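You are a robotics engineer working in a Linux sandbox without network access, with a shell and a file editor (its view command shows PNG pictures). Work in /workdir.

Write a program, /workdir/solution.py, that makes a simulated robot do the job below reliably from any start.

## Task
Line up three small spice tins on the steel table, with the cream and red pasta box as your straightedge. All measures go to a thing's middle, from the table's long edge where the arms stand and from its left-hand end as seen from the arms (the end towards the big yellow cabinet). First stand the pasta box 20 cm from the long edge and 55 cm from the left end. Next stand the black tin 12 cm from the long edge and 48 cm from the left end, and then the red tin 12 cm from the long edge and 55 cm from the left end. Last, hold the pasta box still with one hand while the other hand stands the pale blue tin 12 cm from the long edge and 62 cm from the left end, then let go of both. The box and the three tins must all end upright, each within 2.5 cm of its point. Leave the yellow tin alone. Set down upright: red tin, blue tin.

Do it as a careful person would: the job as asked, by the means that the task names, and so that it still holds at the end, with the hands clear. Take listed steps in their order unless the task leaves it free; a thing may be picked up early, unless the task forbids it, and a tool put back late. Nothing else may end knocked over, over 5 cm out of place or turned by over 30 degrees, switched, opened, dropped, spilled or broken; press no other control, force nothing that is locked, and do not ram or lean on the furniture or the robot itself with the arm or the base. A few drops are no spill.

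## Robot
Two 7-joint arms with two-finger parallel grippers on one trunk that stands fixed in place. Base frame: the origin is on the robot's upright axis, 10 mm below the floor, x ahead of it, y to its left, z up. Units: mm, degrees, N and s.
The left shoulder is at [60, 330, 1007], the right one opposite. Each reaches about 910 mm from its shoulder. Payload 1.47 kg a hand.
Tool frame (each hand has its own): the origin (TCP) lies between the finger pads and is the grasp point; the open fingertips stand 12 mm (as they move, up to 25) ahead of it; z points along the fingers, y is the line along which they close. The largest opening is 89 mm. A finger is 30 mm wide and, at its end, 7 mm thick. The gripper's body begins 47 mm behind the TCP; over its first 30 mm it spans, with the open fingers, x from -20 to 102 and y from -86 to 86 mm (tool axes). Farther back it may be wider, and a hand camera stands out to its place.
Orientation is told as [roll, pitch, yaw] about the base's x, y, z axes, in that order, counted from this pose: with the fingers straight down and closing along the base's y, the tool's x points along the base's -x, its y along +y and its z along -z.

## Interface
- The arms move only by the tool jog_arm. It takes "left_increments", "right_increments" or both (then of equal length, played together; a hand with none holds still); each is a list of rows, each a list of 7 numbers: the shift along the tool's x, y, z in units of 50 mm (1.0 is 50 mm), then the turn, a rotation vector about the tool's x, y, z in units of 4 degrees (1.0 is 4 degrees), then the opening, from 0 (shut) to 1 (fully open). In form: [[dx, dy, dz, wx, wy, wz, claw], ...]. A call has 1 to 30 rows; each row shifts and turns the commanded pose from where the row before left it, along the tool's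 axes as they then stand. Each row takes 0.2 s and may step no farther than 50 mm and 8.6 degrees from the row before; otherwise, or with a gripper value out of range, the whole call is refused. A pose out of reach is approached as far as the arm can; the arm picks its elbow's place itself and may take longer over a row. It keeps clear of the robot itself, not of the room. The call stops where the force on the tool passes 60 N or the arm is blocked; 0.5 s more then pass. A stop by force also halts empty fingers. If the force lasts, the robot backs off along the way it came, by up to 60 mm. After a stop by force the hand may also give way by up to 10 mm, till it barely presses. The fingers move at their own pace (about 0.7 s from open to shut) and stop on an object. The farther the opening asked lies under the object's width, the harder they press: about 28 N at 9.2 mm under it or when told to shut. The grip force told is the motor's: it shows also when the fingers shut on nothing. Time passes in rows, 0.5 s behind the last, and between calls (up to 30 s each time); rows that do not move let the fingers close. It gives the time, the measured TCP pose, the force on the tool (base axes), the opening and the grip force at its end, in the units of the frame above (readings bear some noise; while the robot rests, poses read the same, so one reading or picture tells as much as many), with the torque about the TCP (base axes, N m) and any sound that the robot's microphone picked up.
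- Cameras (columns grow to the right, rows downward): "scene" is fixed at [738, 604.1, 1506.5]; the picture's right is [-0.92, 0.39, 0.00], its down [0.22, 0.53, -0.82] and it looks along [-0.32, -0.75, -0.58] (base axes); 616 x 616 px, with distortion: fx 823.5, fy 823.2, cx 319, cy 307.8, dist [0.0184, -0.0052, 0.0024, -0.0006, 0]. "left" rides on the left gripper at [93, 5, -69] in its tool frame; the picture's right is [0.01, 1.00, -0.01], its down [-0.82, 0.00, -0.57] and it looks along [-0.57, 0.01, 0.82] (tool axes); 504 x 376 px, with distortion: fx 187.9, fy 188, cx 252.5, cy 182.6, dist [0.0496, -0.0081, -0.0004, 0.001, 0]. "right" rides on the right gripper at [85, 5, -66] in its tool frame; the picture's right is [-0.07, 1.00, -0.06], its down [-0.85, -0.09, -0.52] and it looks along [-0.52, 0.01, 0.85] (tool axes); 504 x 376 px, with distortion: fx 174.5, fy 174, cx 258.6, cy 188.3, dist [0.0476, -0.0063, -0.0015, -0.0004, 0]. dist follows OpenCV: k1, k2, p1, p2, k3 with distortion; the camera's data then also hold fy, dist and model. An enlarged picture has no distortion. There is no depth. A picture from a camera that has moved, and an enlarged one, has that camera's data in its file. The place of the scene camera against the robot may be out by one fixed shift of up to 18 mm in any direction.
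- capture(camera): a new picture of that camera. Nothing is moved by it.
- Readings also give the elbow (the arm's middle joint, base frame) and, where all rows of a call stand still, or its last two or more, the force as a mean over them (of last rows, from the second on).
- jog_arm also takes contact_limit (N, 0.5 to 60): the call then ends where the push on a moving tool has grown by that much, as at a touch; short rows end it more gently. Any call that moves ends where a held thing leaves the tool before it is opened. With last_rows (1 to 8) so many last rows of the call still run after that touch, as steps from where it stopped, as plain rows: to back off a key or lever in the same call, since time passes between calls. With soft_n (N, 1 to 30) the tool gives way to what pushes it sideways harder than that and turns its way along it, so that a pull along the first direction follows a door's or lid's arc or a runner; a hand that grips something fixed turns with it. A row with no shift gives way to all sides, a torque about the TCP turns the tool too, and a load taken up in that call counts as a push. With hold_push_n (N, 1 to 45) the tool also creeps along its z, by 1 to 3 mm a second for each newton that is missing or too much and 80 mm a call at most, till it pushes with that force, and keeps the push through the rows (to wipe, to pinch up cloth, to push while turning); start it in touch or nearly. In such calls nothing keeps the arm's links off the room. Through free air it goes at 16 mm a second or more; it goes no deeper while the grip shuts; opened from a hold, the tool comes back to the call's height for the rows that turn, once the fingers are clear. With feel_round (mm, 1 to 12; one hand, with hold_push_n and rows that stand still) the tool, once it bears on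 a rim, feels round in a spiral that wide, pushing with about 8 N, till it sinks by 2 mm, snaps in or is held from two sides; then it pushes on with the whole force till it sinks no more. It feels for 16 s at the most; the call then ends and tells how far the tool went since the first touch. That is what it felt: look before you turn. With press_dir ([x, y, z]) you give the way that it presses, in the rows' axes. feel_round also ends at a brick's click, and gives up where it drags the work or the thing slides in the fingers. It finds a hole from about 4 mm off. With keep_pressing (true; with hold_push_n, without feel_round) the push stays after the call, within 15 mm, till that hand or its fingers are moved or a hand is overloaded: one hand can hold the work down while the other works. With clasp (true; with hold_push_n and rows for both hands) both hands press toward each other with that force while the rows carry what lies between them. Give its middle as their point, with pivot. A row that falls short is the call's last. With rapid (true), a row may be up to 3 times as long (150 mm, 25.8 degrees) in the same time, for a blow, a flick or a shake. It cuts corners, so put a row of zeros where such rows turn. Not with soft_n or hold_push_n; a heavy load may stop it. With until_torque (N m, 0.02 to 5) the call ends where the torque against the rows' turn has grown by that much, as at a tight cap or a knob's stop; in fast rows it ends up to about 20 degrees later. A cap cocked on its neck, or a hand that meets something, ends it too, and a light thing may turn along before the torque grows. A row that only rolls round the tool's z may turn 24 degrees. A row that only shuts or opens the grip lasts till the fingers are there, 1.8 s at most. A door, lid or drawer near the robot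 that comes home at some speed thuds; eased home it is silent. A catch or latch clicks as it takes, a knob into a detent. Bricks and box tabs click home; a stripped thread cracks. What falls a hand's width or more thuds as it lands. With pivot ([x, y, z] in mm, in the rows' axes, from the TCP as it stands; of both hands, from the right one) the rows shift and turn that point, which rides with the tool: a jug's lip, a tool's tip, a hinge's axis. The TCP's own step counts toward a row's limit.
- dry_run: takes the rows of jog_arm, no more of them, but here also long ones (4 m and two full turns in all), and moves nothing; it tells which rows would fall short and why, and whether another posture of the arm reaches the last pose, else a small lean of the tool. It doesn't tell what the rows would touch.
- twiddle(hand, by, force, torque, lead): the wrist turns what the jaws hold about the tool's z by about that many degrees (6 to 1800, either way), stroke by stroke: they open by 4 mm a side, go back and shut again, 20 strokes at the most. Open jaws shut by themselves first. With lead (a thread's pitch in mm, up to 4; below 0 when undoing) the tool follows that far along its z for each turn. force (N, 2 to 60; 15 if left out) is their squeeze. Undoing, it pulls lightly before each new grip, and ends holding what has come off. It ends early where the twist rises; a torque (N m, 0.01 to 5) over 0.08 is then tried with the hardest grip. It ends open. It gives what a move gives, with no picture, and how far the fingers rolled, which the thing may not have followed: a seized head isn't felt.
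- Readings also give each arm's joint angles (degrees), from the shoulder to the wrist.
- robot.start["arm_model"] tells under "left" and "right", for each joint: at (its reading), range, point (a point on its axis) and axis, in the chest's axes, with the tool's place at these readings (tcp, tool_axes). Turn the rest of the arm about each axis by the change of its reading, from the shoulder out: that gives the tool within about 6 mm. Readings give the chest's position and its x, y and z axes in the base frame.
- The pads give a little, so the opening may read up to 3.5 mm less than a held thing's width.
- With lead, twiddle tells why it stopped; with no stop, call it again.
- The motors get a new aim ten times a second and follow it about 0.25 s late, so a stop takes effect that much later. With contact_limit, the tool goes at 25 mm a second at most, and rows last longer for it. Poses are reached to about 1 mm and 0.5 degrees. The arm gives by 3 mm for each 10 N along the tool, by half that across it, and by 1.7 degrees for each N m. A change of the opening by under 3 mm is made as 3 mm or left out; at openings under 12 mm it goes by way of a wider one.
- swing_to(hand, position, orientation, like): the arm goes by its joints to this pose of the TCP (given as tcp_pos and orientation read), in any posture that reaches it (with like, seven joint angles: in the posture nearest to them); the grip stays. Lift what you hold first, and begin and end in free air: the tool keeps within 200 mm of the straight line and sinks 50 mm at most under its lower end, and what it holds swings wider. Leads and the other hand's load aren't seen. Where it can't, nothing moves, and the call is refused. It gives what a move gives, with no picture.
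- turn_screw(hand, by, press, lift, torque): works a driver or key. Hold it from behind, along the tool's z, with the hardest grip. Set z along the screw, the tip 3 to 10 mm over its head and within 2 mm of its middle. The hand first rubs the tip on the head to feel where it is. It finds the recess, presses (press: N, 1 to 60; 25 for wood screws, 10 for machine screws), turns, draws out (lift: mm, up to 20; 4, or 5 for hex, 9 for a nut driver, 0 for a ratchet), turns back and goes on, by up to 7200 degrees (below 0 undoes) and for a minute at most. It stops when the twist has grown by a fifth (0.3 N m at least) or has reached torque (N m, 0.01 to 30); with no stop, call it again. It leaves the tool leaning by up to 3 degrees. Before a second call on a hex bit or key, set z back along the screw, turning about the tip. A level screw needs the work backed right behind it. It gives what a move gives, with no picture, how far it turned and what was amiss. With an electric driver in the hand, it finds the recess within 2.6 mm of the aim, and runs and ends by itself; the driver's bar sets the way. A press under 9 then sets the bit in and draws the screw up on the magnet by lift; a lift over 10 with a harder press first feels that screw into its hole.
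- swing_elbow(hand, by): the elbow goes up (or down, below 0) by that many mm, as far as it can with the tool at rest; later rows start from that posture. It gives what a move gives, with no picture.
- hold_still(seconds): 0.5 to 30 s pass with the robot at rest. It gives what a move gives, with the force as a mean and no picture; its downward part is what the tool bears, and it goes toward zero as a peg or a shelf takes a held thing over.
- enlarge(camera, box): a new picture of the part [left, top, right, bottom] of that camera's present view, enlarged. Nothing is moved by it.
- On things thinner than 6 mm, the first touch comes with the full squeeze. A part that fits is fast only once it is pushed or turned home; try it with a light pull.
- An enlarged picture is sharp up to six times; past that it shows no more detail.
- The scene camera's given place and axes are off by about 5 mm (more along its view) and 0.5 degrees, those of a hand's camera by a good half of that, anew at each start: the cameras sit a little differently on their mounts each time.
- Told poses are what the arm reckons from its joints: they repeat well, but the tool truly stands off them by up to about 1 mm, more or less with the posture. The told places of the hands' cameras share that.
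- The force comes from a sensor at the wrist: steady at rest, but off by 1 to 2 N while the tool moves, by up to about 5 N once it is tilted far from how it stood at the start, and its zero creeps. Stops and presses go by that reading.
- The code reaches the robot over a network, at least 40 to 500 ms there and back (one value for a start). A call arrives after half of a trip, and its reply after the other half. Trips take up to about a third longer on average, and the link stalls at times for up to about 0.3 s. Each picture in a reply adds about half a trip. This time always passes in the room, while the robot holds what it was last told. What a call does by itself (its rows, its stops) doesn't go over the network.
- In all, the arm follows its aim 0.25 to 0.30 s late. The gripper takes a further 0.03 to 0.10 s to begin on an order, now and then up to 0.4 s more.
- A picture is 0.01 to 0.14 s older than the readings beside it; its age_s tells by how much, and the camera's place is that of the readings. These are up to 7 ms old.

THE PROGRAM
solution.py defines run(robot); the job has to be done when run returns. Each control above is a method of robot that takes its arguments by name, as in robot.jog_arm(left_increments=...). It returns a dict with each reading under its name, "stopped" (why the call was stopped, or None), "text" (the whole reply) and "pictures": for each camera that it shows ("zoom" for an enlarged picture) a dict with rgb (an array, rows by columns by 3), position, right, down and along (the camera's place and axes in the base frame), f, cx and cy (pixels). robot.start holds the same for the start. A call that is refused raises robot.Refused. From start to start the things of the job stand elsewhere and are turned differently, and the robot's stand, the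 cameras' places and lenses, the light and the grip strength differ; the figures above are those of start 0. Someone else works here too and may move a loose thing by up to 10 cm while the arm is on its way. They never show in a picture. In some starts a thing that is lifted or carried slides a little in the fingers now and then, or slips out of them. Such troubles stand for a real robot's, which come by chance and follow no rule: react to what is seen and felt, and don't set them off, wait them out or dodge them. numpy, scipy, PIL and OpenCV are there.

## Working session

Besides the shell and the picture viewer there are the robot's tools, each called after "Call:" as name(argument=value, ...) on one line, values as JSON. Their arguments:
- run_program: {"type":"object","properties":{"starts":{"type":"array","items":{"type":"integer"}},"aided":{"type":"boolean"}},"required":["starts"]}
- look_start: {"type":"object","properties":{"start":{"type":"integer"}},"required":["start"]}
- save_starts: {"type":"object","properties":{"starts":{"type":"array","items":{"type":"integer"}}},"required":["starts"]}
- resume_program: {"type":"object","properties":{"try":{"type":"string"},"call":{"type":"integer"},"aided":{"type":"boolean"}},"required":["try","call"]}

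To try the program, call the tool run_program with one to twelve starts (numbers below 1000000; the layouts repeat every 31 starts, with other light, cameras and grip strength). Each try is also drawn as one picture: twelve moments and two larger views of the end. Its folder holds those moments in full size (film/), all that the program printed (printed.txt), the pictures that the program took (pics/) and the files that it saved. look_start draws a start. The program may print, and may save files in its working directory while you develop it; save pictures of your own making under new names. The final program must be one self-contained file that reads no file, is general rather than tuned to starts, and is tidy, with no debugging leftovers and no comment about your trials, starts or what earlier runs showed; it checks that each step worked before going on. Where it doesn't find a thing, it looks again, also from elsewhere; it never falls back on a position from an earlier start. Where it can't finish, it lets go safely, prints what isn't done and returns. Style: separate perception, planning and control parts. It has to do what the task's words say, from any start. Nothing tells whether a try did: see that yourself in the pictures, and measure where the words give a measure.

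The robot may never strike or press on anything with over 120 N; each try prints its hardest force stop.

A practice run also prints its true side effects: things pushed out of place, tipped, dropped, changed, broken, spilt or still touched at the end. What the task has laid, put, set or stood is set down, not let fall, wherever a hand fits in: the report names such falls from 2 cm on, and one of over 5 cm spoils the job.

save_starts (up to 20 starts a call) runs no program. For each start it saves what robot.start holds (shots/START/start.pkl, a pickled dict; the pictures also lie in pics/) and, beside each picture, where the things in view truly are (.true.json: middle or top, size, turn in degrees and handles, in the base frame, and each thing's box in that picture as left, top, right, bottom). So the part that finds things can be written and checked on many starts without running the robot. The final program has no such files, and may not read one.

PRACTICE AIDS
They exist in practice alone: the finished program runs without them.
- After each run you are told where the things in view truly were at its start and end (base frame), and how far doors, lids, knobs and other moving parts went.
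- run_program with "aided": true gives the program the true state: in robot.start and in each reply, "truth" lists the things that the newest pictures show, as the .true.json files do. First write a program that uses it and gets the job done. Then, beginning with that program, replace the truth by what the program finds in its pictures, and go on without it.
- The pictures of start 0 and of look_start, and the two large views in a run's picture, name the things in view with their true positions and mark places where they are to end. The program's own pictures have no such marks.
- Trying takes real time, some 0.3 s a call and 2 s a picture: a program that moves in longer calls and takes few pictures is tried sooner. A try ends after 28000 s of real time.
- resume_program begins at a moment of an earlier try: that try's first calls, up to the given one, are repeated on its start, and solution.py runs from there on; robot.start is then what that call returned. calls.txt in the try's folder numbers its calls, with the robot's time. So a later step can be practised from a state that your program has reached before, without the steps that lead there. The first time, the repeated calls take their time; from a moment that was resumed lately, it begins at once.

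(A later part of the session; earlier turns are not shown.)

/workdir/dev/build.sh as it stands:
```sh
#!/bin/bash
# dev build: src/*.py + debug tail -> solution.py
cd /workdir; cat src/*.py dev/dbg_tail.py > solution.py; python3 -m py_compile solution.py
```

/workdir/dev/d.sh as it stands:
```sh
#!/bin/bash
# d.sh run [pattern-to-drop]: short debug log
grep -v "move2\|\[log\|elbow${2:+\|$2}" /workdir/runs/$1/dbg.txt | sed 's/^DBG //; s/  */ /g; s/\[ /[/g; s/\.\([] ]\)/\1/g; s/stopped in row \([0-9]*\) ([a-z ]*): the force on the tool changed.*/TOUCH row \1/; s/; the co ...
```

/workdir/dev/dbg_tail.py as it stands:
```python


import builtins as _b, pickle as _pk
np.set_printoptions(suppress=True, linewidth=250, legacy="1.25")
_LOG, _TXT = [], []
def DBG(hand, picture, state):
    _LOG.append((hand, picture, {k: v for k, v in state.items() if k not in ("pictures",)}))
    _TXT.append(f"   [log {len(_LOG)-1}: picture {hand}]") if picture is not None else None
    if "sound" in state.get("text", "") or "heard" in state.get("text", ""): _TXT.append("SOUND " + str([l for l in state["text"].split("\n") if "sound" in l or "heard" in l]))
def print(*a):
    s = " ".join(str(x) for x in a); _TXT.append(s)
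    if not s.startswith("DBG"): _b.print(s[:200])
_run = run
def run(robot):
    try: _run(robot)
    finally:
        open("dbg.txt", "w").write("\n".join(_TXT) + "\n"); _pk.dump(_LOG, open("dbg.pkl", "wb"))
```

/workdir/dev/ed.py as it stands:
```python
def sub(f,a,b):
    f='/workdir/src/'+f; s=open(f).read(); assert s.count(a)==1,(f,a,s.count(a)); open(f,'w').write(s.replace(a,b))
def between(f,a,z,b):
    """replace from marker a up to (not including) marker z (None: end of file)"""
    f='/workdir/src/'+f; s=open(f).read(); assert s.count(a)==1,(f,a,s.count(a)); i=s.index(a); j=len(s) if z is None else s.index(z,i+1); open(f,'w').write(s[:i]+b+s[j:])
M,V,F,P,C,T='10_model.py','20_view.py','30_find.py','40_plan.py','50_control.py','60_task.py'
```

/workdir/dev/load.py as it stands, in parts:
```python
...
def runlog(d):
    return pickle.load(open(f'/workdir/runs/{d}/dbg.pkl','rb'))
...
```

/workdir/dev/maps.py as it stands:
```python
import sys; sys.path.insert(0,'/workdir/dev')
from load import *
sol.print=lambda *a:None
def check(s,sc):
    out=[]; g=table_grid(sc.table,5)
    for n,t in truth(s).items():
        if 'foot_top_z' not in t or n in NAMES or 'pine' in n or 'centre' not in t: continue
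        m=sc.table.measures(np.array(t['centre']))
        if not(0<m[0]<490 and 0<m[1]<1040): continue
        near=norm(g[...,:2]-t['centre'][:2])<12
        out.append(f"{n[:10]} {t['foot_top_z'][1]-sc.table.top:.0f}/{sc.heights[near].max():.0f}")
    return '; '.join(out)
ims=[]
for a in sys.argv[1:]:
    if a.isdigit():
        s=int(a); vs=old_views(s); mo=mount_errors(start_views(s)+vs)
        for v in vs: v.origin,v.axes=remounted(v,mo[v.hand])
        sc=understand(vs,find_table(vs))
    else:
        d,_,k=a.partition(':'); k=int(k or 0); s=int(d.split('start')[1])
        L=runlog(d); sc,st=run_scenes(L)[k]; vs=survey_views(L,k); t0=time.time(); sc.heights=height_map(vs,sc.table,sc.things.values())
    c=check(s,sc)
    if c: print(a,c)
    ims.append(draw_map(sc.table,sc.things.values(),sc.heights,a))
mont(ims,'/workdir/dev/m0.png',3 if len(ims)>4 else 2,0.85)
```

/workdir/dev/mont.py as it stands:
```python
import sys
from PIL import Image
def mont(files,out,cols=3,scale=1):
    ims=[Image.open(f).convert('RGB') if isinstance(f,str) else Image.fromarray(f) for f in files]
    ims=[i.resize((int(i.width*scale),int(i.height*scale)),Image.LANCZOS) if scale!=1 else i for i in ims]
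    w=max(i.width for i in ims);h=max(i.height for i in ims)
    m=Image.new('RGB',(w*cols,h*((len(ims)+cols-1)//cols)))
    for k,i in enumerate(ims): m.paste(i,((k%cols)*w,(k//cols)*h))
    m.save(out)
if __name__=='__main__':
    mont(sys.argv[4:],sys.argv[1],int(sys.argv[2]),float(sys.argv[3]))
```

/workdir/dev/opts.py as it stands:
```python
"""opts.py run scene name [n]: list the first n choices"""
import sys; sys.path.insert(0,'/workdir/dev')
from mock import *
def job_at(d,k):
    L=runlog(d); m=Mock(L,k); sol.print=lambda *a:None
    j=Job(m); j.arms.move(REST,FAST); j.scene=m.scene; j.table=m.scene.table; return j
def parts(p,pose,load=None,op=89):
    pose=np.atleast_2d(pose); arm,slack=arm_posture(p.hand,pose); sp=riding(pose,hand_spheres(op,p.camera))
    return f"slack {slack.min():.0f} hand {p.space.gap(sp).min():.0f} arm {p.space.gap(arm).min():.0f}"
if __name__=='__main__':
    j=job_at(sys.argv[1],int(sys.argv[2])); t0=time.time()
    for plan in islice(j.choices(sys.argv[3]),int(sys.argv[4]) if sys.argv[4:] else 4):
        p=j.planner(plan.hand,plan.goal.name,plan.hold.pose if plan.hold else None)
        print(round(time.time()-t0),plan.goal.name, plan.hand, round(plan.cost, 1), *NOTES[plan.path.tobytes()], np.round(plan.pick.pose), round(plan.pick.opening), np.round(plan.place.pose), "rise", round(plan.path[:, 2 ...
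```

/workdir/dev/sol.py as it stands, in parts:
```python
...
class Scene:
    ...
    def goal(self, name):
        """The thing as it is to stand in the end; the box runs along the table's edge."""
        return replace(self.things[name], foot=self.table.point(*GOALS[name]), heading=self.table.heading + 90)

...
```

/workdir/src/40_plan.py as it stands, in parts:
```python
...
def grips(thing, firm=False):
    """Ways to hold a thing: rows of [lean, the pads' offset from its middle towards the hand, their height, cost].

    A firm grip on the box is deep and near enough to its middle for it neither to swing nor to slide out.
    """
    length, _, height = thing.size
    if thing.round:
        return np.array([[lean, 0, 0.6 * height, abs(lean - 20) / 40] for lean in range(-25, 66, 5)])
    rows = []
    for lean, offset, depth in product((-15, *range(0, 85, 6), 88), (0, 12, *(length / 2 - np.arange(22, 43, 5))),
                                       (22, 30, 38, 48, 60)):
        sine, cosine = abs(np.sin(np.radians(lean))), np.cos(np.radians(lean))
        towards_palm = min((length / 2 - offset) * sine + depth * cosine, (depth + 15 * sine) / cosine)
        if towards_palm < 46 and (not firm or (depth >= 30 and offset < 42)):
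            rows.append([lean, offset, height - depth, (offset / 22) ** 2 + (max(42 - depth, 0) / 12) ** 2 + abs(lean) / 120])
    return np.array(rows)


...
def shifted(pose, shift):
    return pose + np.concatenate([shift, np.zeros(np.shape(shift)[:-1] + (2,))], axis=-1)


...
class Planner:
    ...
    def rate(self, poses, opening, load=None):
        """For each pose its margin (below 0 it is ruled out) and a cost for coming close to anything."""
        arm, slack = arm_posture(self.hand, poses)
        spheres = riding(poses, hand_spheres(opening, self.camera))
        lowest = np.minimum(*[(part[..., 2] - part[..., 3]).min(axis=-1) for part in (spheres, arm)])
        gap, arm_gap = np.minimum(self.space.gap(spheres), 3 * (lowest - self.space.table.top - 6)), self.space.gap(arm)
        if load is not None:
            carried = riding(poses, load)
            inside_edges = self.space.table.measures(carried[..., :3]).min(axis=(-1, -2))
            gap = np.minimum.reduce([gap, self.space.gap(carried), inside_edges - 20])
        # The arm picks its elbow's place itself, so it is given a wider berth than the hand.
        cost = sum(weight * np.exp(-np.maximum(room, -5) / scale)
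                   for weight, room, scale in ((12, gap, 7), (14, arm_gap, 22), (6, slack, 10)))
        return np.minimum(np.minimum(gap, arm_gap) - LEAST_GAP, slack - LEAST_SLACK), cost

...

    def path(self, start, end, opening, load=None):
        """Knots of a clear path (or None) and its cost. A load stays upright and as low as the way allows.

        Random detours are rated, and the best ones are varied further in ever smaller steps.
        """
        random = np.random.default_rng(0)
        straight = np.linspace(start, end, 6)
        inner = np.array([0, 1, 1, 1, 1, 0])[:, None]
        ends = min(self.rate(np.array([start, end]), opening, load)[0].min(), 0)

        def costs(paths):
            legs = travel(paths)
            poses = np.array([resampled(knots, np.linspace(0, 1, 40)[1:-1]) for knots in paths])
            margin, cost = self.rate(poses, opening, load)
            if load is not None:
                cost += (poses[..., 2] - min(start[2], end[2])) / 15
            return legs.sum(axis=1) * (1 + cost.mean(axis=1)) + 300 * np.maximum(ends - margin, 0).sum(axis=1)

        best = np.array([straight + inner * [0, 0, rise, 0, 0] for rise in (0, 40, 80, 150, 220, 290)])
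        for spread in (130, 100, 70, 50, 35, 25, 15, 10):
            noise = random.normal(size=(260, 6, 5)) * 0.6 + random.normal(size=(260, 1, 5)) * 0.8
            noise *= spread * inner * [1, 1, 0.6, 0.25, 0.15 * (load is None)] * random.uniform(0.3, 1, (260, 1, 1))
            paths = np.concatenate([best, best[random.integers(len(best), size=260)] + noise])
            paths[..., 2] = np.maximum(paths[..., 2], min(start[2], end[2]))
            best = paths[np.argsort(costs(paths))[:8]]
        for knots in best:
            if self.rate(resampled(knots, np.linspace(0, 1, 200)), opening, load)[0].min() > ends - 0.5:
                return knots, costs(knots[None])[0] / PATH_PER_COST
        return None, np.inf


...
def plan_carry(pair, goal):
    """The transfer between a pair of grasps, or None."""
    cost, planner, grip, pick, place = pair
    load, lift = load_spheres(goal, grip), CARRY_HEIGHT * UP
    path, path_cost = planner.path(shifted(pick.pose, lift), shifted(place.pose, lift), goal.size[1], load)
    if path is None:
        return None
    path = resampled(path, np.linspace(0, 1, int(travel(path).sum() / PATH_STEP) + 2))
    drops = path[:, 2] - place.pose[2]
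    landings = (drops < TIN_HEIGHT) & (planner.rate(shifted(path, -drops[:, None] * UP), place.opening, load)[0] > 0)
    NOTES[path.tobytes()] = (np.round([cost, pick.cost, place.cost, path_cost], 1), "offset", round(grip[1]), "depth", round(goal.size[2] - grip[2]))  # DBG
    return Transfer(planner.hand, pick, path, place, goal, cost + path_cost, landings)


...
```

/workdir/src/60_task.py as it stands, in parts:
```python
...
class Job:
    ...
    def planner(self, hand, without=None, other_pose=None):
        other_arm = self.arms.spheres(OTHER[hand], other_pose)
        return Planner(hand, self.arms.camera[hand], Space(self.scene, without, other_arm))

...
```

```bash
cd /workdir && W=150 dev/d.sh 011_start4 'strain' | awk '/plan black left/{f=1} /plan black right/{f=0} f' | cut -c1-150; cat > /tmp/a.py <<'E'
import sys; sys.path.insert(0,'/workdir/dev')
from load import *
L=runlog('011_start4')
idx=[i for i,e in enumerate(L) if e[1] is not None and e[2][e[0]+'_tcp_pos'][2]<1200 and 230<e[2]['t']<390]
print([(i,L[i][2]['t']) for i in idx])
mont([L[i][1]['rgb'] for i in idx],'/workdir/dev/m0.png',4,0.66)
E
python3 /tmp/a.py
```

```text
plan black left 8.7 [4.9 0.5 4 3.8] offset 0 depth 25 [630 332 943 -90 35] 89 [569 5 943 -90 35] rise 66
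move 237.0 left [477 424 1231 -30 35] [-0.1 0.6 -0.5 0.2 0 ] [0.3, 0.1, 0.2] 88.8 0.0 [-22 -23 -4 108 28 76 -58] 
move 238.8 left [554 378 1120 -60 35] [0.2 -0.7 -0.5 -0.1 -0.2] [0.4, 0.0, 0.4] 88.8 0.0 [-14 -4 -6 104 35 77 -88] 
move 240.7 left [630 332 1010 -90 35] [0.1 -0.3 -0.1 0.2 0.1] [0.6, 0.3, -0.1] 88.8 0.0 [-12 23 -2 84 35 84 -111] 
confirm black [0 3 62] 0.61
move 244.4 left [630 332 943 -90 35] [-0.5 -0.1 0.5 -0.3 0.1] [0.4, -0.1, 0.2] 88.8 0.0 [-12 26 -2 91 36 76 -116] 
fingers 246.0 left 36.0 46.4 25.9 [0.7, 0.1, 0.6] [0.02, 0.09, -0.06] 
move 248.1 left [630 332 973 -90 35] [0.2 -0.5 0.2 -0.2 -0.1] [0.5, 0.1, -0.5] 46.4 25.9 [-12 24 -2 89 35 79 -114] 
move 252.1 left [567 290 974 -98 35] [-0.3 0.1 -0.3 0.2 0.1] [0.7, -0.2, -0.3] 46.4 26.1 [-10 14 0 102 34 78 -119] 
move 256.1 left [501 253 980 -97 35] [-0.1 -0.3 0.3 -0.3 0.1] [0.5, 0.2, -0.2] 46.4 26.1 [-8 0 2 118 36 74 -118] 
move 260.2 left [481 180 999 -95 35] [0.6 -0.8 -1.2 0.3 -0.3] [0.7, 0.0, -0.1] 46.4 26.3 [-4 -6 7 124 38 68 -108] 
move 264.3 left [482 110 996 -92 35] [0.2 0.4 0.8 -0.5 0.2] [0.3, -0.2, -0.1] 46.4 25.5 [1 -5 12 124 42 61 -100] 
move 268.3 left [515 46 973 -89 35] [0.3 0.2 -0.3 0.6 -0.1] [0.4, 0.1, 0.0] 46.4 26.0 [5 4 16 118 41 50 -92] 
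move 272.0 left [569 5 973 -90 35] [0.1 -0.4 0.1 -0.1 -0.2] [0.5, -0.2, -0.2] 46.4 25.9 [8 17 17 103 35 51 -87] 
move 274.8 left [569 5 935 -90 35] [0.1 0.3 29.7 -0.1 -0.2] [0.6, 0.1, 0.7] 46.4 25.3 [8 18 17 104 35 50 -87] TOUCH row 10
fingers 276.0 left 56.0 56.4 0.1 [0.4, 0.0, 0.2] [0.02, 0.04, -0.04] 
move 278.7 left [569 5 1032 -90 35] [-0.2 0.8 0.2 0 0.5] [0.4, 0.0, -0.1] 56.4 0.1 [7 14 17 98 34 58 -82] 
move 281.5 left [509 124 1106 -76 36] [0.4 0.2 0.2 -0.1 -0.3] [0.4, -0.1, 0.2] 56.4 0.1 [0 -11 10 115 38 65 -78] 
move 283.1 left [477 243 1184 -51 35] [-0.3 -0.5 -0.9 -0.1 0.2] [0.4, 0.2, 0.1] 56.4 0.1 [-8 -27 5 118 32 70 -60] 
move 284.8 left [429 344 1272 -24 34] [0.6 0.3 0.3 -0 -0.1] [0.3, 0.2, 0.1] 56.4 0.1 [-19 -35 2 109 24 80 -40] 
move 286.4 left [400 470 1340 0 35] [-0.2 0.2 -0.3 0 -0.2] [0.4, 0.1, 0.3] 56.4 0.0 [-28 -30 -4 94 16 85 -28] 
scene [409.5 470.7 903 ] 4.81 box [655 -62] [132 56 191] 95 yellow [859 38] red [534 133] black [568 3] blue [705 -210] done {'black', 'box'}
plan red left 7.8 [6 0.6 4.3 1.8] offset 0 depth 25 [533 132 944 -128 -25] 89 [574 -69 944 -127 -25] rise 30
move 316.9 left [427 385 1258 -32 19] [-0.2 -0.4 -0.4 -0.1 -0.1] [0.1, 0.1, 0.0] 88.8 0.1 [-23 -23 3 95 16 95 -49] 
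move 318.8 left [461 300 1175 -64 5] [0.4 0.8 -1.6 0.1 -0.1] [-0.1, 0.2, -0.1] 88.8 0.0 [-14 -13 12 97 7 94 -65] 
move 320.8 left [494 216 1093 -96 -11] [0.6 -0.4 0.8 -0.1 -0.5] [0.0, -0.1, -0.3] 88.8 0.1 [-4 -4 24 101 -9 86 -76] 
move 322.7 left [533 132 1011 -128 -25] [-0.3 0.2 0.2 -0.2 0.5] [0.1, -0.2, -0.1] 88.8 0.0 [4 5 30 108 -29 69 -83] 
confirm red [0 2 62] 0.52
move 326.3 left [533 132 944 -128 -25] [0.5 0.5 -0 0.2 -0.2] [0.0, 0.0, -0.1] 88.8 0.1 [4 9 30 114 -34 61 -76] 
fingers 328.0 left 36.0 47.6 28.0 [-0.1, 0.1, 0.4] [0.0, -0.03, 0.0] 
move 330.0 left [533 132 974 -128 -25] [-0 0 0.1 0.2 -0.2] [0.0, 0.0, -0.7] 47.6 27.5 [4 7 30 111 -32 65 -79] 
move 333.9 left [501 66 974 -138 -25] [0.5 -0.3 -0.4 -0 0.2] [-0.3, 0.2, -0.5] 47.6 28.0 [8 7 34 112 -32 63 -82] 
move 337.5 left [489 7 974 -151 -25] [-0.2 -0.4 0.3 -0.1 0.1] [0.0, 0.3, -0.5] 47.6 27.8 [12 10 36 110 -35 61 -87] 
move 341.2 left [508 -56 974 -147 -25] [-0.2 0.7 -0.1 -0.2 0.1] [-0.1, 0.1, -0.4] 47.6 27.5 [19 24 38 92 -42 72 -79] 
move 345.0 left [546 -91 974 -133 -25] [0.9 0.5 0.2 0.1 -0.2] [0.0, -0.1, -0.9] 47.6 27.7 [32 42 32 64 -45 88 -71] 
move 347.5 left [574 -69 974 -127 -25] [-0.8 -0.1 -0.4 -0.1 -0 ] [0.0, -0.1, -0.6] 47.6 27.7 [31 44 30 59 -44 90 -70] 
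move 352.6 left [574 -69 936 -127 -25] [-0.1 -0.4 13.3 -0.1 -0 ] [-0.1, -0.2, 0.3] 47.6 27.8 [30 44 29 62 -44 87 -68] TOUCH row 21
fingers 353.8 left 56.0 56.0 0.1 [0.0, 0.0, -0.4] [0.02, -0.04, 0.0] 
move 356.4 left [573 -68 1016 -128 -25] [-0.2 -0.8 -0.2 0.1 0.1] [-0.2, -0.1, -0.4] 56.0 0.0 [34 46 28 49 -44 97 -74] 
move 359.4 left [517 33 1075 -106 -14] [-0.3 -0.2 -0.3 0.1 -0 ] [-0.1, -0.1, -0.5] 56.0 0.0 [15 21 31 75 -23 94 -60] 
move 361.2 left [484 138 1134 -74 -1] [-0.1 0.2 0.1 0.3 -0.1] [-0.4, -0.1, -0.6] 56.0 0.1 [1 0 24 90 -1 92 -48] 
move 362.9 left [438 256 1196 -55 12] [0.1 0.1 0.3 -0.2 0.1] [0.2, 0.3, -0.1] 56.0 0.0 [-7 -20 9 101 13 92 -53] 
move 364.9 left [410 370 1265 -32 22] [0.3 -0.4 0.2 0 -0.1] [0.4, -0.1, -0.3] 56.0 0.1 [-17 -27 -1 98 16 94 -47] 
move 366.9 left [400 470 1340 0 35] [-0.1 -0.4 0.3 -0 -0.1] [0.1, 0.3, -0.4] 56.0 0.1 [-26 -30 -4 94 14 84 -28] 
scene [409.5 470.7 903 ] 4.81 box [655 -62] [132 56 191] 95 yellow [859 39] red [573 -68] black [630 52] blue [706 -209] done {'red', 'box'}
[(107, 240.7), (116, 272.0), (150, 322.7), (158, 347.5)]
```

View /workdir/dev/m0.png

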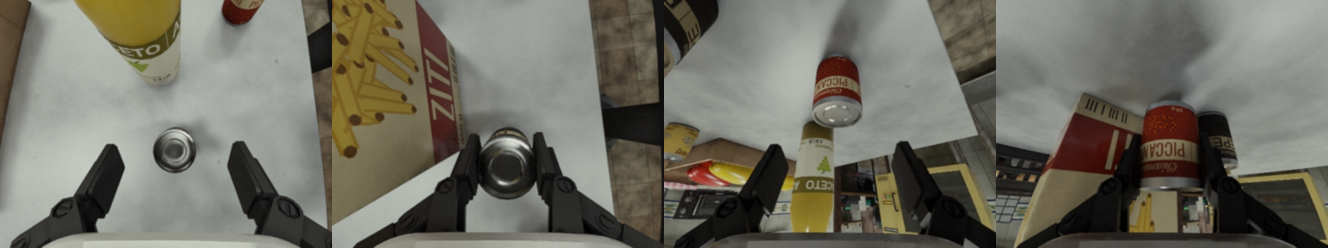

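```bash
cd /workdir && cat > dev/slides.py <<'E'
import sys,glob,re
for f in sorted(sum([glob.glob(f'/workdir/runs/{a}_start*/dbg.txt') for a in sys.argv[1:]],[])):
    out=[]; L=open(f).read().split('\n'); t0=None
    for i,l in enumerate(L):
        if l.startswith('DBG plan'): name=l.split()[2]+('T' if 'TURN' in l else ''); rise=re.search(r'rise (\d+)',l); rise=rise and rise[1]
        if l.startswith('DBG fingers'):
            w=l.split()
            if float(w[6])>5: t0=float(w[2]); g=w[6]
            elif t0:
                m=[x for x in L[:i] if x.startswith('DBG move')][-1]; e=re.findall(r'\[([^\]]*)\]',m)[1].split()
                out.append(f"{name} {float(w[2])-t0:.0f}s r{rise} {float(e[2])-8:+.0f}"); t0=None
    print(f.split('/')[-2],' | '.join(out))
E
python3 dev/slides.py 008 009 010 011; grep -c SOUND runs/01*/dbg.txt | grep -v ":0"
```

```text
008_start0 box 14s r30 +0 | black 14s r30 -0 | red 14s r32 +1 | blue 11s r30 +0
008_start14 box 13s r30 -1 | black 12s r30 -0 | red 13s r60 -0 | blue 11s r31 -0
008_start2 box 13s r30 -0 | black 8s r214 -42
009_start13 box 12s r30 -1 | black 14s r30 +0 | red 14s r30 +0 | blue 11s r30 +1
009_start16 box 10s r30 +31
009_start17 box 16s r107 +6 | black 11s r30 +12 | red 16s r36 -1 | blue 7s r30 -8 | blue 7s r30 +30
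009_start2 box 14s r30 +0 | black 20s r30 +1 | red 14s r30 -1 | blue 12s r30 -0
009_start4 box 13s r49 +18 | black 11s r33 +31 | black 10s r30 +1 | red 12s r30 +2 | blue 10s r52 +10
009_start6 box 12s r30 +26 | box 13s r30 +1 | black 12s r31 -1 | red 14s r33 +1 | blue 12s r31 -1
010_start10 box 20s r30 +1 | black 24s r30 -1 | red 27s r30 -0 | blue 19s r30 +0
010_start16 boxT 4s r0 -7 | box 24s r30 -1 | black 33s r31 +1 | red 30s r32 +1 | blue 28s r30 +2
010_start4 boxT 4s r0 -8 | box 26s r65 +1 | black 32s r30 -0 | red 23s r36 +8 | blue 25s r30 +32
010_start6 boxT 6s r0 -8 | box 40s r57 +29 | box 18s r30 +1 | black 19s r30 -0 | red 25s r32 +1 | blue 19s r30 +1
010_start7 box 22s r30 +4 | black 19s r30 +0 | red 25s r30 +0 | black 12s r33 -0 | blue 21s r30 +2 | blue 13s r30 +0
011_start17 box 38s r91 +7 | black 24s r50 +0 | red 28s r30 -0 | blue 16s r30 +1
011_start18 box 22s r30 +0 | black 25s r30 +0 | red 24s r31 +1 | blue 20s r31 -1
011_start3 box 31s r30 -1 | black 26s r30 +30 | red 27s r30 +0 | blue 14s r30 -0
011_start4 boxT 4s r0 -8 | box 30s r81 +2 | black 30s r66 +22 | red 26s r30 +5 | black 16s r30 +1 | blue 20s r52 +31
011_start6 boxT 6s r0 -8 | box 39s r30 +1 | black 22s r30 +0 | red 26s r30 +1 | blue 16s r32 +0
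011_start8 box 22s r30 -0 | black 18s r30 +0 | red 24s r30 +0 | blue 8s r30 -8 | blue 20s r30 -0
```

```bash
cd /workdir && W=150 dev/d.sh 011_start4 | awk '/plan blue/{f=1} f' | grep -v "left\|scene" | sed 's/\[[-0-9 ]*\] \(TOUCH.*\)\?$/\1/' | sed -n '4,19p'; W=150 dev/d.sh 011_start3 | awk '/plan black/{f=1} f' | sed 's/\[[-0-9 ]*\] \(TOUCH.*\)\?$/\1/' | sed -n '6,22p'; cat > /tmp/a.py <<'E'
import sys; sys.path.insert(0,'/workdir/dev')
from load import *
ims=[]
for d in ('011_start4','011_start3'):
    L=runlog(d)
    idx=[i for i,e in enumerate(L) if e[1] is not None and e[2][e[0]+'_grasp_force']>5]
    ims+=[L[i][1]['rgb'][100:330,150:360] for i in idx]
mont(ims,'/workdir/dev/m0.png',5,1)
E
python3 /tmp/a.py
```

```text
move 513.3 right [600 -337 1221 -18 21] [-0.8 0.1 0 0.1 0.2] [0.4, 0.4, -0.4] 68.0 0.0 
move 514.9 right [679 -280 1124 -27 15] [0.2 -0.3 -0.4 0 -0.1] [0.0, 0.6, -0.7] 68.0 0.0 
move 517.4 right [704 -209 1011 -22 25] [0.3 -0.5 0.7 -0.2 -0.2] [-0.2, 0.4, -0.5] 68.0 0.0 
confirm blue [-2 0 62] 0.59
move 521.1 right [704 -209 944 -22 25] [-0.1 0.2 -0.2 -0.1 0.2] [0.3, 0.4, -0.5] 68.0 0.1 
fingers 522.6 right 36.0 47.2 27.8 [0.2, 0.3, 1.9] [-0.14, -0.03, -0.04] 
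move 524.6 right [704 -209 974 -22 25] [0.2 -0.4 -1.2 -0.1 -0.2] [-0.1, 0.4, -0.6] 46.4 26.6 
move 528.5 right [639 -227 986 -31 25] [0.3 -0.5 0.4 -0.2 0.2] [-0.2, 0.6, -0.7] 46.4 26.0 
strain 8 32 [-0.2 0.1 -0.1]
move 532.3 right [576 -191 984 -42 25] [-1 1 -0 0.2 -0.1] [0.1, 0.3, -0.8] 46.4 25.9 
strain 16 32 [0.1 -0 -0.2]
move 536.2 right [530 -157 985 -51 25] [0.7 -0.5 0.1 -0.1 0.1] [0.1, 0.4, -1.0] 46.4 26.3 
strain 24 32 [-0 -0 -0.4]
move 540.1 right [580 -136 974 -45 25] [0 0.4 0.7 0.2 -0.1] [0.2, 0.5, 1.3] 46.4 25.9 
strain 32 32 [0 0.2 1.9]
move 541.6 right [580 -136 936 -45 25] [-0.1 0.5 38.7 0.1 -0.1] [0.0, 0.1, 0.4] 46.4 26.9 TOUCH row 4
move 137.5 left [603 323 938 52 25] [-0.6 0.6 0.1 -0.1 0 ] [-1.8, 0.3, -0.4] 88.8 0.0 
fingers 138.9 left 36.0 46.6 27.6 [-1.8, 0.4, -0.3] [-0.04, -0.25, -0.09] 
move 141.1 left [603 323 968 52 25] [0 -0.2 0.1 -0.1 0 ] [-1.8, 0.1, -1.1] 46.6 27.7 
move 145.2 left [608 245 968 50 25] [0.4 -0.1 -0.4 0.2 0 ] [-1.8, 0.3, -0.9] 46.6 27.7 
strain 8 36 [0.1 0.1 0.2]
move 149.2 left [622 170 968 44 25] [0.4 -0.1 0.5 -0.1 0 ] [-1.8, 0.1, -1.0] 46.6 27.8 
strain 16 36 [-0.2 -0.2 0.1]
move 154.3 left [611 93 968 40 25] [-0.5 0.6 -0.5 -0.2 -0.1] [-1.6, 0.3, -0.8] 46.2 26.2 
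strain 24 36 [-0 -0.2 0.3]
move 158.4 left [602 16 968 38 25] [-0.3 -0 0 0 0.1] [-1.9, 0.4, -0.2] 46.2 26.5 
strain 32 36 [-0.2 -0 0.9]
move 161.9 left [613 -22 968 37 25] [0.4 0.2 -0.2 0.1 0.1] [-1.5, 0.2, -0.7] 46.2 26.4 
strain 36 36 [-0 -0.4 0.4]
move 163.6 left [613 -22 930 37 25] [0.4 -0.9 37.6 0.1 0 ] [-1.6, 0.0, -0.1] 46.2 26.0 TOUCH row 5
fingers 164.8 left 56.0 56.2 0.0 [-1.7, 0.1, -0.5] [-0.01, -0.24, -0.06] 
move 167.5 left [613 -22 1035 38 25] [-0.5 0.4 -0.4 0 0 ] [-1.6, 0.1, -0.4] 56.2 0.0 
move 170.3 left [551 95 1115 29 24] [0.3 0.2 0.4 0.3 -0.1] [-1.3, 0.0, -0.4] 56.2 0.1 
```

View /workdir/dev/m0.png

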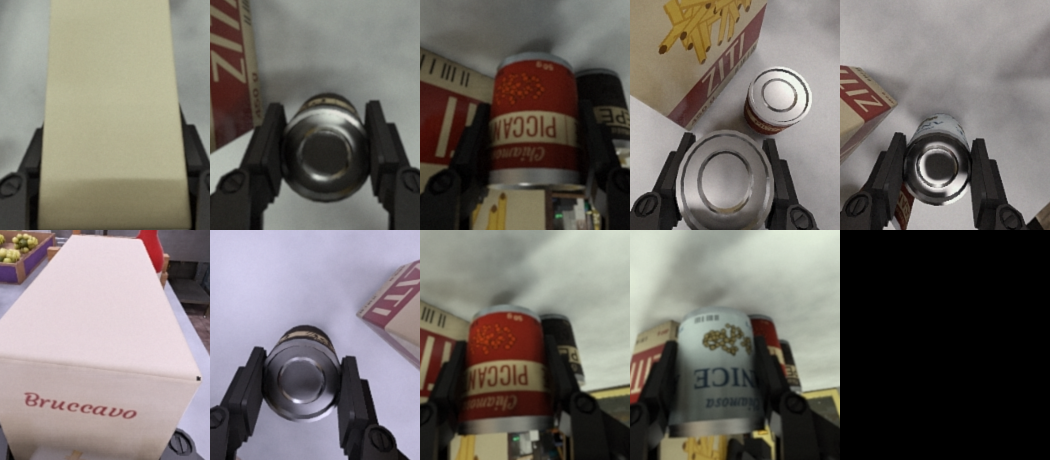

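```bash
cd /workdir && cat > /tmp/e.py <<'E'
import sys; sys.path.insert(0,'/workdir/dev')
from ed import *
sub(P,'''        return np.array([[lean, 0, 0.6 * height, abs(lean - 20) / 40] for lean in range(-25, 66, 5)])
''','''        return np.array([[lean, 0, part * height, abs(lean - 20) / 40 + 15 * (part - 0.53)]
                         for lean, part in product(range(-25, 66, 6), (0.53, 0.6))])
''')
sub(P,'3 * (lowest - self.space.table.top - 6)','6 * (lowest - self.space.table.top - 4)')
sub(P,"cost += (poses[..., 2] - min(start[2], end[2])) / 15","cost += np.interp(poses[..., 2] - min(start[2], end[2]), (0, 8, 25, 300), (0, 0.6, 6, 24))")
E
python3 /tmp/e.py; for a in "011_start4 2 black" "011_start4 -2 blue" "011_start17 1 black" "011_start17 2 red" "011_start17 0 box" "011_start4 1 box"; do python3 dev/opts.py $a 2 | sed 's/  */ /g; s/\[ /[/g; s/\.\([] ]\)/\1/g' ; done
```

```text
11 black left 8.8 [4.6 0.9 2.6 4.3] offset 0 depth 29 [629 331 940 -30 23] 89 [568 1 940 45 23] rise 31 | slack 24 hand 31 arm 98 | slack 52 hand 11 arm 98
12 black left 9.5 [5.2 0.6 4.1 4.3] offset 0 depth 29 [631 331 940 -120 23] 89 [569 4 940 -83 23] rise 31 | slack 68 hand 34 arm 98 | slack 36 hand 8 arm 98
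33 blue right 28.8 [21.3 12.9 6 7.5] offset 0 depth 25 [704 -209 944 -22 23] 68 [580 -136 944 -45 23] rise 74 hold [651 -16 1067 -85 36] | slack 31 hand 7 arm 12 | slack 43 hand 6 arm 71
34 blue right 29.6 [25.5 15 7 4.1] offset 0 depth 25 [704 -209 944 158 -25] 68 [580 -136 944 135 -25] rise 32 hold [651 -16 1067 -85 36] | slack 29 hand 5 arm 12 | slack 43 hand 5 arm 70
6 black right 5.1 [2.8 0.8 0.9 2.3] offset 0 depth 29 [573 97 931 142 -25] 89 [515 -130 931 143 -25] rise 34 | slack 53 hand 32 arm 98 | slack 37 hand 28 arm 98
8 black right 5.2 [2.7 0.3 1.4 2.5] offset 0 depth 29 [572 98 930 -38 47] 89 [513 -130 930 -15 47] rise 35 | slack 60 hand 37 arm 98 | slack 20 hand 23 arm 98
5 red right 11.6 [9.7 0.5 7 1.9] offset 0 depth 25 [503 -8 935 120 -25] 89 [506 -199 935 120 -25] rise 36 | slack 59 hand 52 arm 98 | slack 45 hand 4 arm 98
8 red left 12.2 [10.3 0.4 8.5 2 ] offset 0 depth 29 [500 -10 929 8 65] 89 [504 -200 929 -7 65] rise 30 | slack 38 hand 32 arm 98 | slack 32 hand 3 arm 98
64 box right 28.7 [15 8.9 1.1 13.7] offset 42 depth 30 [698 133 1067 83 54] 89 [581 -255 1067 83 54] rise 90 | slack 20 hand 19 arm 18 | slack 68 hand 114 arm 98
65 box left 29.7 [6.7 2.8 1.1 13.5] offset 32 depth 38 [708 213 1057 -97 88] 89 [478 -110 1057 -97 88] rise 106 | slack 21 hand 114 arm 98 | slack 60 hand 29 arm 98
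49 box left 20.2 [15.3 5.5 4.2 4.9] offset 38 depth 30 [768 237 1066 -69 48] 74 [651 -19 1066 -85 48] rise 41 | slack 36 hand 8 arm 98 | slack 49 hand 25 arm 35
49 box left 37.9 [11.4 5 1.6 11.9] offset 38 depth 38 [767 237 1057 -69 60] 74 [534 -49 1057 -85 60] rise 95 | slack 54 hand 8 arm 98 | slack 38 hand 85 arm 98
```

```bash
cd /workdir && python3 dev/maps.py 011_start4:-2 011_start4 011_start6 011_start17 011_start3 011_start8
```

```text
011_start4:-2 passata bo 219/230
011_start4 passata bo 219/235
011_start6 vinegar bo 239/285; passata bo 219/230
011_start17 passata bo 222/230
```

View /workdir/dev/m0.png

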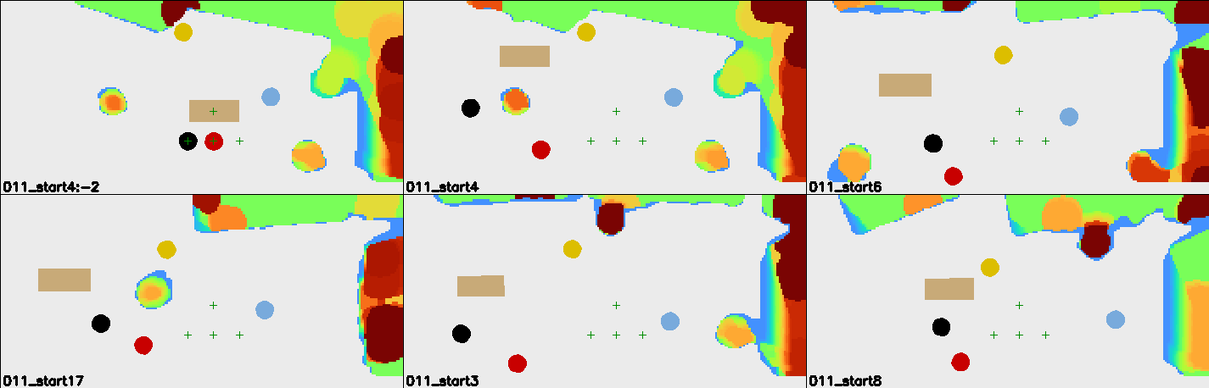

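```bash
cd /workdir && cat > /tmp/e.py <<'E'
import sys; sys.path.insert(0,'/workdir/dev')
from ed import *
sub(P,'''    def path(self, start, end, opening, load=None):''','''    def path(self, start, end, opening, load=None, may_rise=True):''')
sub(P,'''[0, 0, rise, 0, 0] for rise in''','''[0, 0, rise * may_rise, 0, 0] for rise in''')
sub(P,'''            noise *= spread * inner * [1, 1, 0.6, 0.25, 0.15 * (load is None)] * random.uniform(0.3, 1, (260, 1, 1))
''','''            noise *= spread * inner * freedom * random.uniform(0.3, 1, (260, 1, 1))
''')
sub(P,'''        ends = min(self.rate''','''        freedom = [1, 1, 0.6 * may_rise, 0.25, 0.15 * (load is None)]
        ends = min(self.rate''')
sub(P,'''    path, path_cost = planner.path(shifted(pick.pose, lift), shifted(place.pose, lift), goal.size[1], load)
''','''    start, end = shifted(pick.pose, lift), shifted(place.pose, lift)
    path, path_cost = min((planner.path(start, end, goal.size[1], load, may_rise) for may_rise in (False, True)),
                          key=lambda found: found[1])
''')
E
python3 /tmp/e.py; for a in "011_start4 2 black" "011_start4 -2 blue" "011_start17 1 black" "011_start17 2 red" "011_start17 0 box" ; do python3 dev/opts.py $a 2 | sed 's/  */ /g; s/\[ /[/g; s/\.\([] ]\)/\1/g' ; done
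```

```text
18 black left 8.5 [4.6 0.9 2.6 4 ] offset 0 depth 29 [629 331 940 -30 23] 89 [568 1 940 45 23] rise 30 | slack 24 hand 31 arm 98 | slack 52 hand 11 arm 98
20 black left 9.5 [5.2 0.6 4.1 4.3] offset 0 depth 29 [631 331 940 -120 23] 89 [569 4 940 -83 23] rise 31 | slack 68 hand 34 arm 98 | slack 36 hand 8 arm 98
34 blue right 23.9 [21.3 12.9 6 2.6] offset 0 depth 25 [704 -209 944 -22 23] 68 [580 -136 944 -45 23] rise 30 hold [651 -16 1067 -85 36] | slack 31 hand 7 arm 12 | slack 43 hand 6 arm 71
36 blue right 28.2 [25.5 15 7 2.7] offset 0 depth 25 [704 -209 944 158 -25] 68 [580 -136 944 135 -25] rise 30 hold [651 -16 1067 -85 36] | slack 29 hand 5 arm 12 | slack 43 hand 5 arm 70
9 black right 5.1 [2.8 0.8 0.9 2.3] offset 0 depth 29 [573 97 931 142 -25] 89 [515 -130 931 143 -25] rise 34 | slack 53 hand 32 arm 98 | slack 37 hand 28 arm 98
12 black right 5.2 [2.7 0.3 1.4 2.5] offset 0 depth 29 [572 98 930 -38 47] 89 [513 -130 930 -15 47] rise 35 | slack 60 hand 37 arm 98 | slack 20 hand 23 arm 98
8 red right 11.6 [9.7 0.5 7 1.9] offset 0 depth 25 [503 -8 935 120 -25] 89 [506 -199 935 120 -25] rise 36 | slack 59 hand 52 arm 98 | slack 45 hand 4 arm 98
9 red right 11.9 [10.2 0.6 7 1.7] offset 0 depth 25 [502 -8 935 150 -25] 89 [506 -199 935 120 -25] rise 30 | slack 41 hand 47 arm 98 | slack 45 hand 4 arm 98
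65 box left 21.4 [6.5 2.4 1.3 5.5] offset 32 depth 60 [708 213 1035 -97 88] 89 [478 -110 1035 -97 88] rise 30 | slack 23 hand 114 arm 98 | slack 60 hand 24 arm 89
66 box left 22.3 [6.7 2.8 1 6.2] offset 32 depth 38 [708 213 1057 -97 88] 89 [461 -249 1057 -97 88] rise 30 | slack 21 hand 114 arm 98 | slack 47 hand 67 arm 87
```

```bash
cd /workdir && dev/build.sh && time python3 dev/mock.py 011_start8 | tail -3 | cut -c1-200
```

```text
DBG plan blue right 5.7 [4.7 0.6 3.9 1. ] offset 0 depth 29 [ 647. -307.  934.   60.   23.] 89 [ 603. -121.  934.   68.   23.] rise 30 hold [ 682.   -2. 1027.  -89.   66.]
DBG scene [474.6 498.4 897.8] 0.87 box [683. -48.] [130.  55. 188.] 91 yellow [783.  33.] blue [ 604. -120.] red [603. -50.] black [602.  20.] done {'red', 'box', 'blue', 'black'}
robot time 280.8 cpu 42
real	0m44.626s
user	0m43.656s
sys	0m3.238s
```

Call:
run_program(starts=[1,5,9,11,12,15,19,48,33,35,37,47])

```text
start 1: the program ran to its end; ended at 458 s after 232 calls; force stops 0; side effects: none; picture: runs/012_start1/film.png
truly, at the start (base frame, mm): pasta box middle [679.0, 36.0, 992.0], turned 84.0 degrees; sorting table edge top [572.0, -336.0, 899.0], turned 84.0 degrees; pepper tin middle [654.0, 176.0, 930.0], turned 157.0 degrees; chilli powder tin middle [515.0, 22.0, 930.0], turned -28.0 degrees; aniseed tin middle [576.0, -332.0, 930.0], turned -44.0 degrees
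truly, at the end (base frame, mm): pasta box middle [655.0, -195.0, 992.0], turned 83.0 degrees; sorting table edge top [572.0, -336.0, 899.0], turned 84.0 degrees; pepper tin middle [586.0, -119.0, 930.0], turned 135.0 degrees; chilli powder tin middle [574.0, -192.0, 930.0], turned -65.0 degrees; aniseed tin middle [570.0, -254.0, 930.0], turned -44.0 degrees
Looking again: the pale blue tin is not where it was

start 5: the program ran to its end; ended at 470 s after 225 calls; force stops 0; side effects: none; picture: runs/012_start5/film.png
truly, at the start (base frame, mm): pasta box middle [674.0, 187.0, 980.0], turned 87.0 degrees; sorting table edge top [570.0, -296.0, 892.0], turned 87.0 degrees; pepper tin middle [564.0, 243.0, 923.0], turned -173.0 degrees; chilli powder tin middle [536.0, 159.0, 923.0], turned 166.0 degrees; aniseed tin middle [532.0, -295.0, 923.0], turned -146.0 degrees
truly, at the end (base frame, mm): pasta box middle [647.0, -143.0, 980.0], turned 86.0 degrees; sorting table edge top [570.0, -296.0, 892.0], turned 87.0 degrees; pepper tin middle [573.0, -77.0, 923.0], turned 165.0 degrees; chilli powder tin middle [568.0, -146.0, 923.0], turned 115.0 degrees; aniseed tin middle [563.0, -214.0, 923.0], turned -138.0 degrees
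Looking again: the black tin is not where it was

start 9: the program ran to its end; ended at 483 s after 230 calls; force stops 0; side effects: none; picture: runs/012_start9/film.png
truly, at the start (base frame, mm): pasta box middle [685.0, 147.0, 988.0], turned 90.0 degrees; sorting table edge top [533.0, -298.0, 900.0], turned 90.0 degrees; pepper tin middle [528.0, 166.0, 931.0], turned -83.0 degrees; chilli powder tin middle [468.0, 55.0, 931.0], turned -43.0 degrees; aniseed tin middle [600.0, -350.0, 931.0], turned 70.0 degrees; passata bottle middle [606.0, 335.0, 1010.0], turned -99.0 degrees
truly, at the end (base frame, mm): pasta box middle [598.0, -148.0, 988.0], turned 90.0 degrees; sorting table edge top [533.0, -298.0, 900.0], turned 90.0 degrees; pepper tin middle [522.0, -80.0, 931.0], turned -84.0 degrees; chilli powder tin middle [521.0, -152.0, 931.0], turned -61.0 degrees; aniseed tin middle [524.0, -217.0, 931.0], turned 86.0 degrees; passata bottle middle [606.0, 335.0, 1010.0], turned -99.0 degrees
Looking again: the pasta box slipped out of the fingers

start 11: the program ran to its end; ended at 397 s after 197 calls; force stops 0; side effects: none; picture: runs/012_start11/film.png
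truly, at the start (base frame, mm): pasta box middle [653.0, 226.0, 1001.0], turned 91.0 degrees; sorting table edge top [539.0, -190.0, 909.0], turned 91.0 degrees; pepper tin middle [580.0, 348.0, 940.0], turned 42.0 degrees; chilli powder tin middle [499.0, 140.0, 940.0], turned 124.0 degrees; aniseed tin middle [628.0, -176.0, 940.0], turned 99.0 degrees; passata bottle middle [573.0, -349.0, 1019.0], turned -179.0 degrees
truly, at the end (base frame, mm): pasta box middle [605.0, -39.0, 1001.0], turned 91.0 degrees; sorting table edge top [539.0, -190.0, 909.0], turned 91.0 degrees; pepper tin middle [523.0, 30.0, 940.0], turned 4.0 degrees; chilli powder tin middle [525.0, -40.0, 940.0], turned 109.0 degrees; aniseed tin middle [528.0, -109.0, 940.0], turned 144.0 degrees; passata bottle middle [573.0, -349.0, 1019.0], turned -179.0 degrees; plum tomato middle [533.0, -544.0, 943.0], turned 133.0 degrees

start 12: the program ran to its end; ended at 559 s after 244 calls; force stops 0; side effects: none; picture: runs/012_start12/film.png
truly, at the start (base frame, mm): pasta box middle [647.0, 256.0, 990.0], turned 93.0 degrees; sorting table edge top [573.0, -247.0, 893.0], turned 93.0 degrees; pepper tin middle [504.0, 128.0, 924.0], turned 79.0 degrees; chilli powder tin middle [483.0, 48.0, 924.0], turned -145.0 degrees; aniseed tin middle [641.0, -224.0, 924.0], turned -13.0 degrees
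truly, at the end (base frame, mm): pasta box middle [637.0, -95.0, 990.0], turned 93.0 degrees; sorting table edge top [573.0, -247.0, 893.0], turned 93.0 degrees; pepper tin middle [553.0, -30.0, 924.0], turned 44.0 degrees; chilli powder tin middle [561.0, -94.0, 924.0], turned 166.0 degrees; aniseed tin middle [561.0, -169.0, 924.0], turned -13.0 degrees
Looking again: the pale blue tin was held up on its way and set down

start 15: the program ran to its end; ended at 426 s after 198 calls; force stops 0; side effects: none; picture: runs/012_start15/film.png
truly, at the start (base frame, mm): pasta box middle [622.0, 183.0, 985.0], turned 89.0 degrees; sorting table edge top [581.0, -262.0, 890.0], turned 89.0 degrees; pepper tin middle [529.0, 233.0, 921.0], turned -49.0 degrees; chilli powder tin middle [497.0, 42.0, 921.0], turned -9.0 degrees; aniseed tin middle [534.0, -319.0, 921.0], turned -65.0 degrees
truly, at the end (base frame, mm): pasta box middle [654.0, -114.0, 985.0], turned 89.0 degrees; sorting table edge top [581.0, -262.0, 890.0], turned 89.0 degrees; pepper tin middle [573.0, -43.0, 921.0], turned -80.0 degrees; chilli powder tin middle [574.0, -113.0, 921.0], turned 5.0 degrees; aniseed tin middle [569.0, -189.0, 921.0], turned -64.0 degrees

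start 19: the program ran to its end; ended at 380 s after 195 calls; force stops 0; side effects: none; picture: runs/012_start19/film.png
truly, at the start (base frame, mm): pasta box middle [739.0, 108.0, 979.0], turned 84.0 degrees; sorting table edge top [592.0, -312.0, 890.0], turned 84.0 degrees; pepper tin middle [650.0, 191.0, 921.0], turned 31.0 degrees; chilli powder tin middle [556.0, 85.0, 921.0], turned 26.0 degrees; aniseed tin middle [649.0, -383.0, 921.0], turned -29.0 degrees
truly, at the end (base frame, mm): pasta box middle [676.0, -169.0, 979.0], turned 85.0 degrees; sorting table edge top [592.0, -312.0, 890.0], turned 84.0 degrees; pepper tin middle [603.0, -92.0, 921.0], turned 31.0 degrees; chilli powder tin middle [597.0, -162.0, 921.0], turned -22.0 degrees; aniseed tin middle [588.0, -240.0, 921.0], turned 7.0 degrees

start 48: the program ran to its end; ended at 515 s after 236 calls; force stops 0; side effects: none; picture: runs/012_start48/film.png
truly, at the start (base frame, mm): pasta box middle [704.0, 181.0, 997.0], turned 83.0 degrees; sorting table edge top [500.0, -348.0, 896.0], turned 83.0 degrees; pepper tin middle [575.0, 97.0, 927.0], turned -82.0 degrees; chilli powder tin middle [504.0, -8.0, 927.0], turned -154.0 degrees; aniseed tin middle [558.0, -342.0, 927.0], turned -1.0 degrees; passata bottle middle [640.0, -49.0, 1006.0], turned 32.0 degrees
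truly, at the end (base frame, mm): pasta box middle [582.0, -208.0, 997.0], turned 83.0 degrees; sorting table edge top [500.0, -348.0, 896.0], turned 83.0 degrees; pepper tin middle [515.0, -130.0, 927.0], turned -61.0 degrees; chilli powder tin middle [506.0, -198.0, 927.0], turned -146.0 degrees; aniseed tin middle [492.0, -274.0, 927.0], turned -7.0 degrees

start 33: the program ran to its end; ended at 435 s after 224 calls; force stops 0; side effects: none; picture: runs/012_start33/film.png
truly, at the start (base frame, mm): pasta box middle [619.0, 158.0, 990.0], turned 88.0 degrees; sorting table edge top [563.0, -242.0, 900.0], turned 88.0 degrees; pepper tin middle [513.0, 203.0, 931.0], turned 35.0 degrees; chilli powder tin middle [485.0, 118.0, 931.0], turned -79.0 degrees; aniseed tin middle [501.0, -313.0, 931.0], turned -74.0 degrees; passata bottle middle [542.0, 399.0, 1010.0], turned 160.0 degrees; vinegar bottle middle [606.0, -437.0, 1020.0], turned 38.0 degrees
truly, at the end (base frame, mm): pasta box middle [640.0, -95.0, 990.0], turned 88.0 degrees; sorting table edge top [563.0, -242.0, 900.0], turned 88.0 degrees; pepper tin middle [561.0, -23.0, 931.0], turned 88.0 degrees; chilli powder tin middle [560.0, -93.0, 931.0], turned -79.0 degrees; aniseed tin middle [558.0, -163.0, 931.0], turned -75.0 degrees; passata bottle middle [542.0, 399.0, 1010.0], turned 160.0 degrees; vinegar bottle middle [606.0, -437.0, 1020.0], turned 38.0 degrees; plum tomato middle [536.0, -596.0, 935.0], turned 130.0 degrees
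Looking again: the black tin is not where it was

start 35: the program ran to its end; ended at 679 s after 303 calls; force stops 0; side effects: none; picture: runs/012_start35/film.png
truly, at the start (base frame, mm): pasta box middle [782.0, 198.0, 998.0], turned 95.0 degrees; sorting table edge top [598.0, -214.0, 902.0], turned 95.0 degrees; pepper tin middle [632.0, 330.0, 933.0], turned -75.0 degrees; chilli powder tin middle [535.0, 134.0, 933.0], turned -15.0 degrees; aniseed tin middle [705.0, -209.0, 933.0], turned 120.0 degrees; passata bottle middle [556.0, -318.0, 1012.0], turned 121.0 degrees
truly, at the end (base frame, mm): pasta box middle [654.0, -62.0, 998.0], turned 94.0 degrees; sorting table edge top [598.0, -214.0, 902.0], turned 95.0 degrees; pepper tin middle [570.0, 2.0, 933.0], turned -7.0 degrees; chilli powder tin middle [577.0, -66.0, 933.0], turned -24.0 degrees; aniseed tin middle [582.0, -138.0, 933.0], turned 105.0 degrees; passata bottle middle [556.0, -318.0, 1012.0], turned 121.0 degrees
Looking again: no way was found to move the pasta box
Looking again: no way was found to move the pasta box

start 37: the program ran to its end; ended at 765 s after 356 calls; force stops 0; side effects: none; picture: runs/012_start37/film.png
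truly, at the start (base frame, mm): pasta box middle [778.0, 190.0, 1003.0], turned 87.0 degrees; sorting table edge top [612.0, -257.0, 903.0], turned 87.0 degrees; pepper tin middle [617.0, 124.0, 934.0], turned -48.0 degrees; chilli powder tin middle [527.0, 75.0, 934.0], turned -9.0 degrees; aniseed tin middle [668.0, -243.0, 934.0], turned 109.0 degrees; passata bottle middle [581.0, 339.0, 1013.0], turned -68.0 degrees; vinegar bottle middle [528.0, -425.0, 1023.0], turned 78.0 degrees
truly, at the end (base frame, mm): pasta box middle [689.0, -110.0, 1003.0], turned 87.0 degrees; sorting table edge top [612.0, -257.0, 903.0], turned 87.0 degrees; pepper tin middle [614.0, -39.0, 934.0], turned -56.0 degrees; chilli powder tin middle [612.0, -107.0, 934.0], turned -77.0 degrees; aniseed tin middle [603.0, -183.0, 934.0], turned 141.0 degrees; vinegar bottle middle [528.0, -425.0, 1023.0], turned 78.0 degrees; passata bottle middle [581.0, 339.0, 1013.0], turned -68.0 degrees
Looking again: the right hand fell short
Looking again: the red tin is not where it was
Looking again: the pale blue tin was held up on its way and set down

start 47: the program ran to its end; ended at 615 s after 269 calls; force stops 0; side effects: none; picture: runs/012_start47/film.png
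truly, at the start (base frame, mm): pasta box middle [771.0, -11.0, 1007.0], turned 84.0 degrees; sorting table edge top [546.0, -342.0, 906.0], turned 84.0 degrees; pepper tin middle [655.0, -7.0, 937.0], turned 24.0 degrees; chilli powder tin middle [572.0, -21.0, 937.0], turned -124.0 degrees; aniseed tin middle [582.0, -479.0, 937.0], turned 119.0 degrees; milk carton middle [629.0, 257.0, 1006.0], turned -106.0 degrees
truly, at the end (base frame, mm): pasta box middle [633.0, -202.0, 1007.0], turned 84.0 degrees; sorting table edge top [546.0, -342.0, 906.0], turned 84.0 degrees; pepper tin middle [562.0, -123.0, 937.0], turned 33.0 degrees; chilli powder tin middle [553.0, -192.0, 937.0], turned -129.0 degrees; aniseed tin middle [545.0, -260.0, 937.0], turned 119.0 degrees
```

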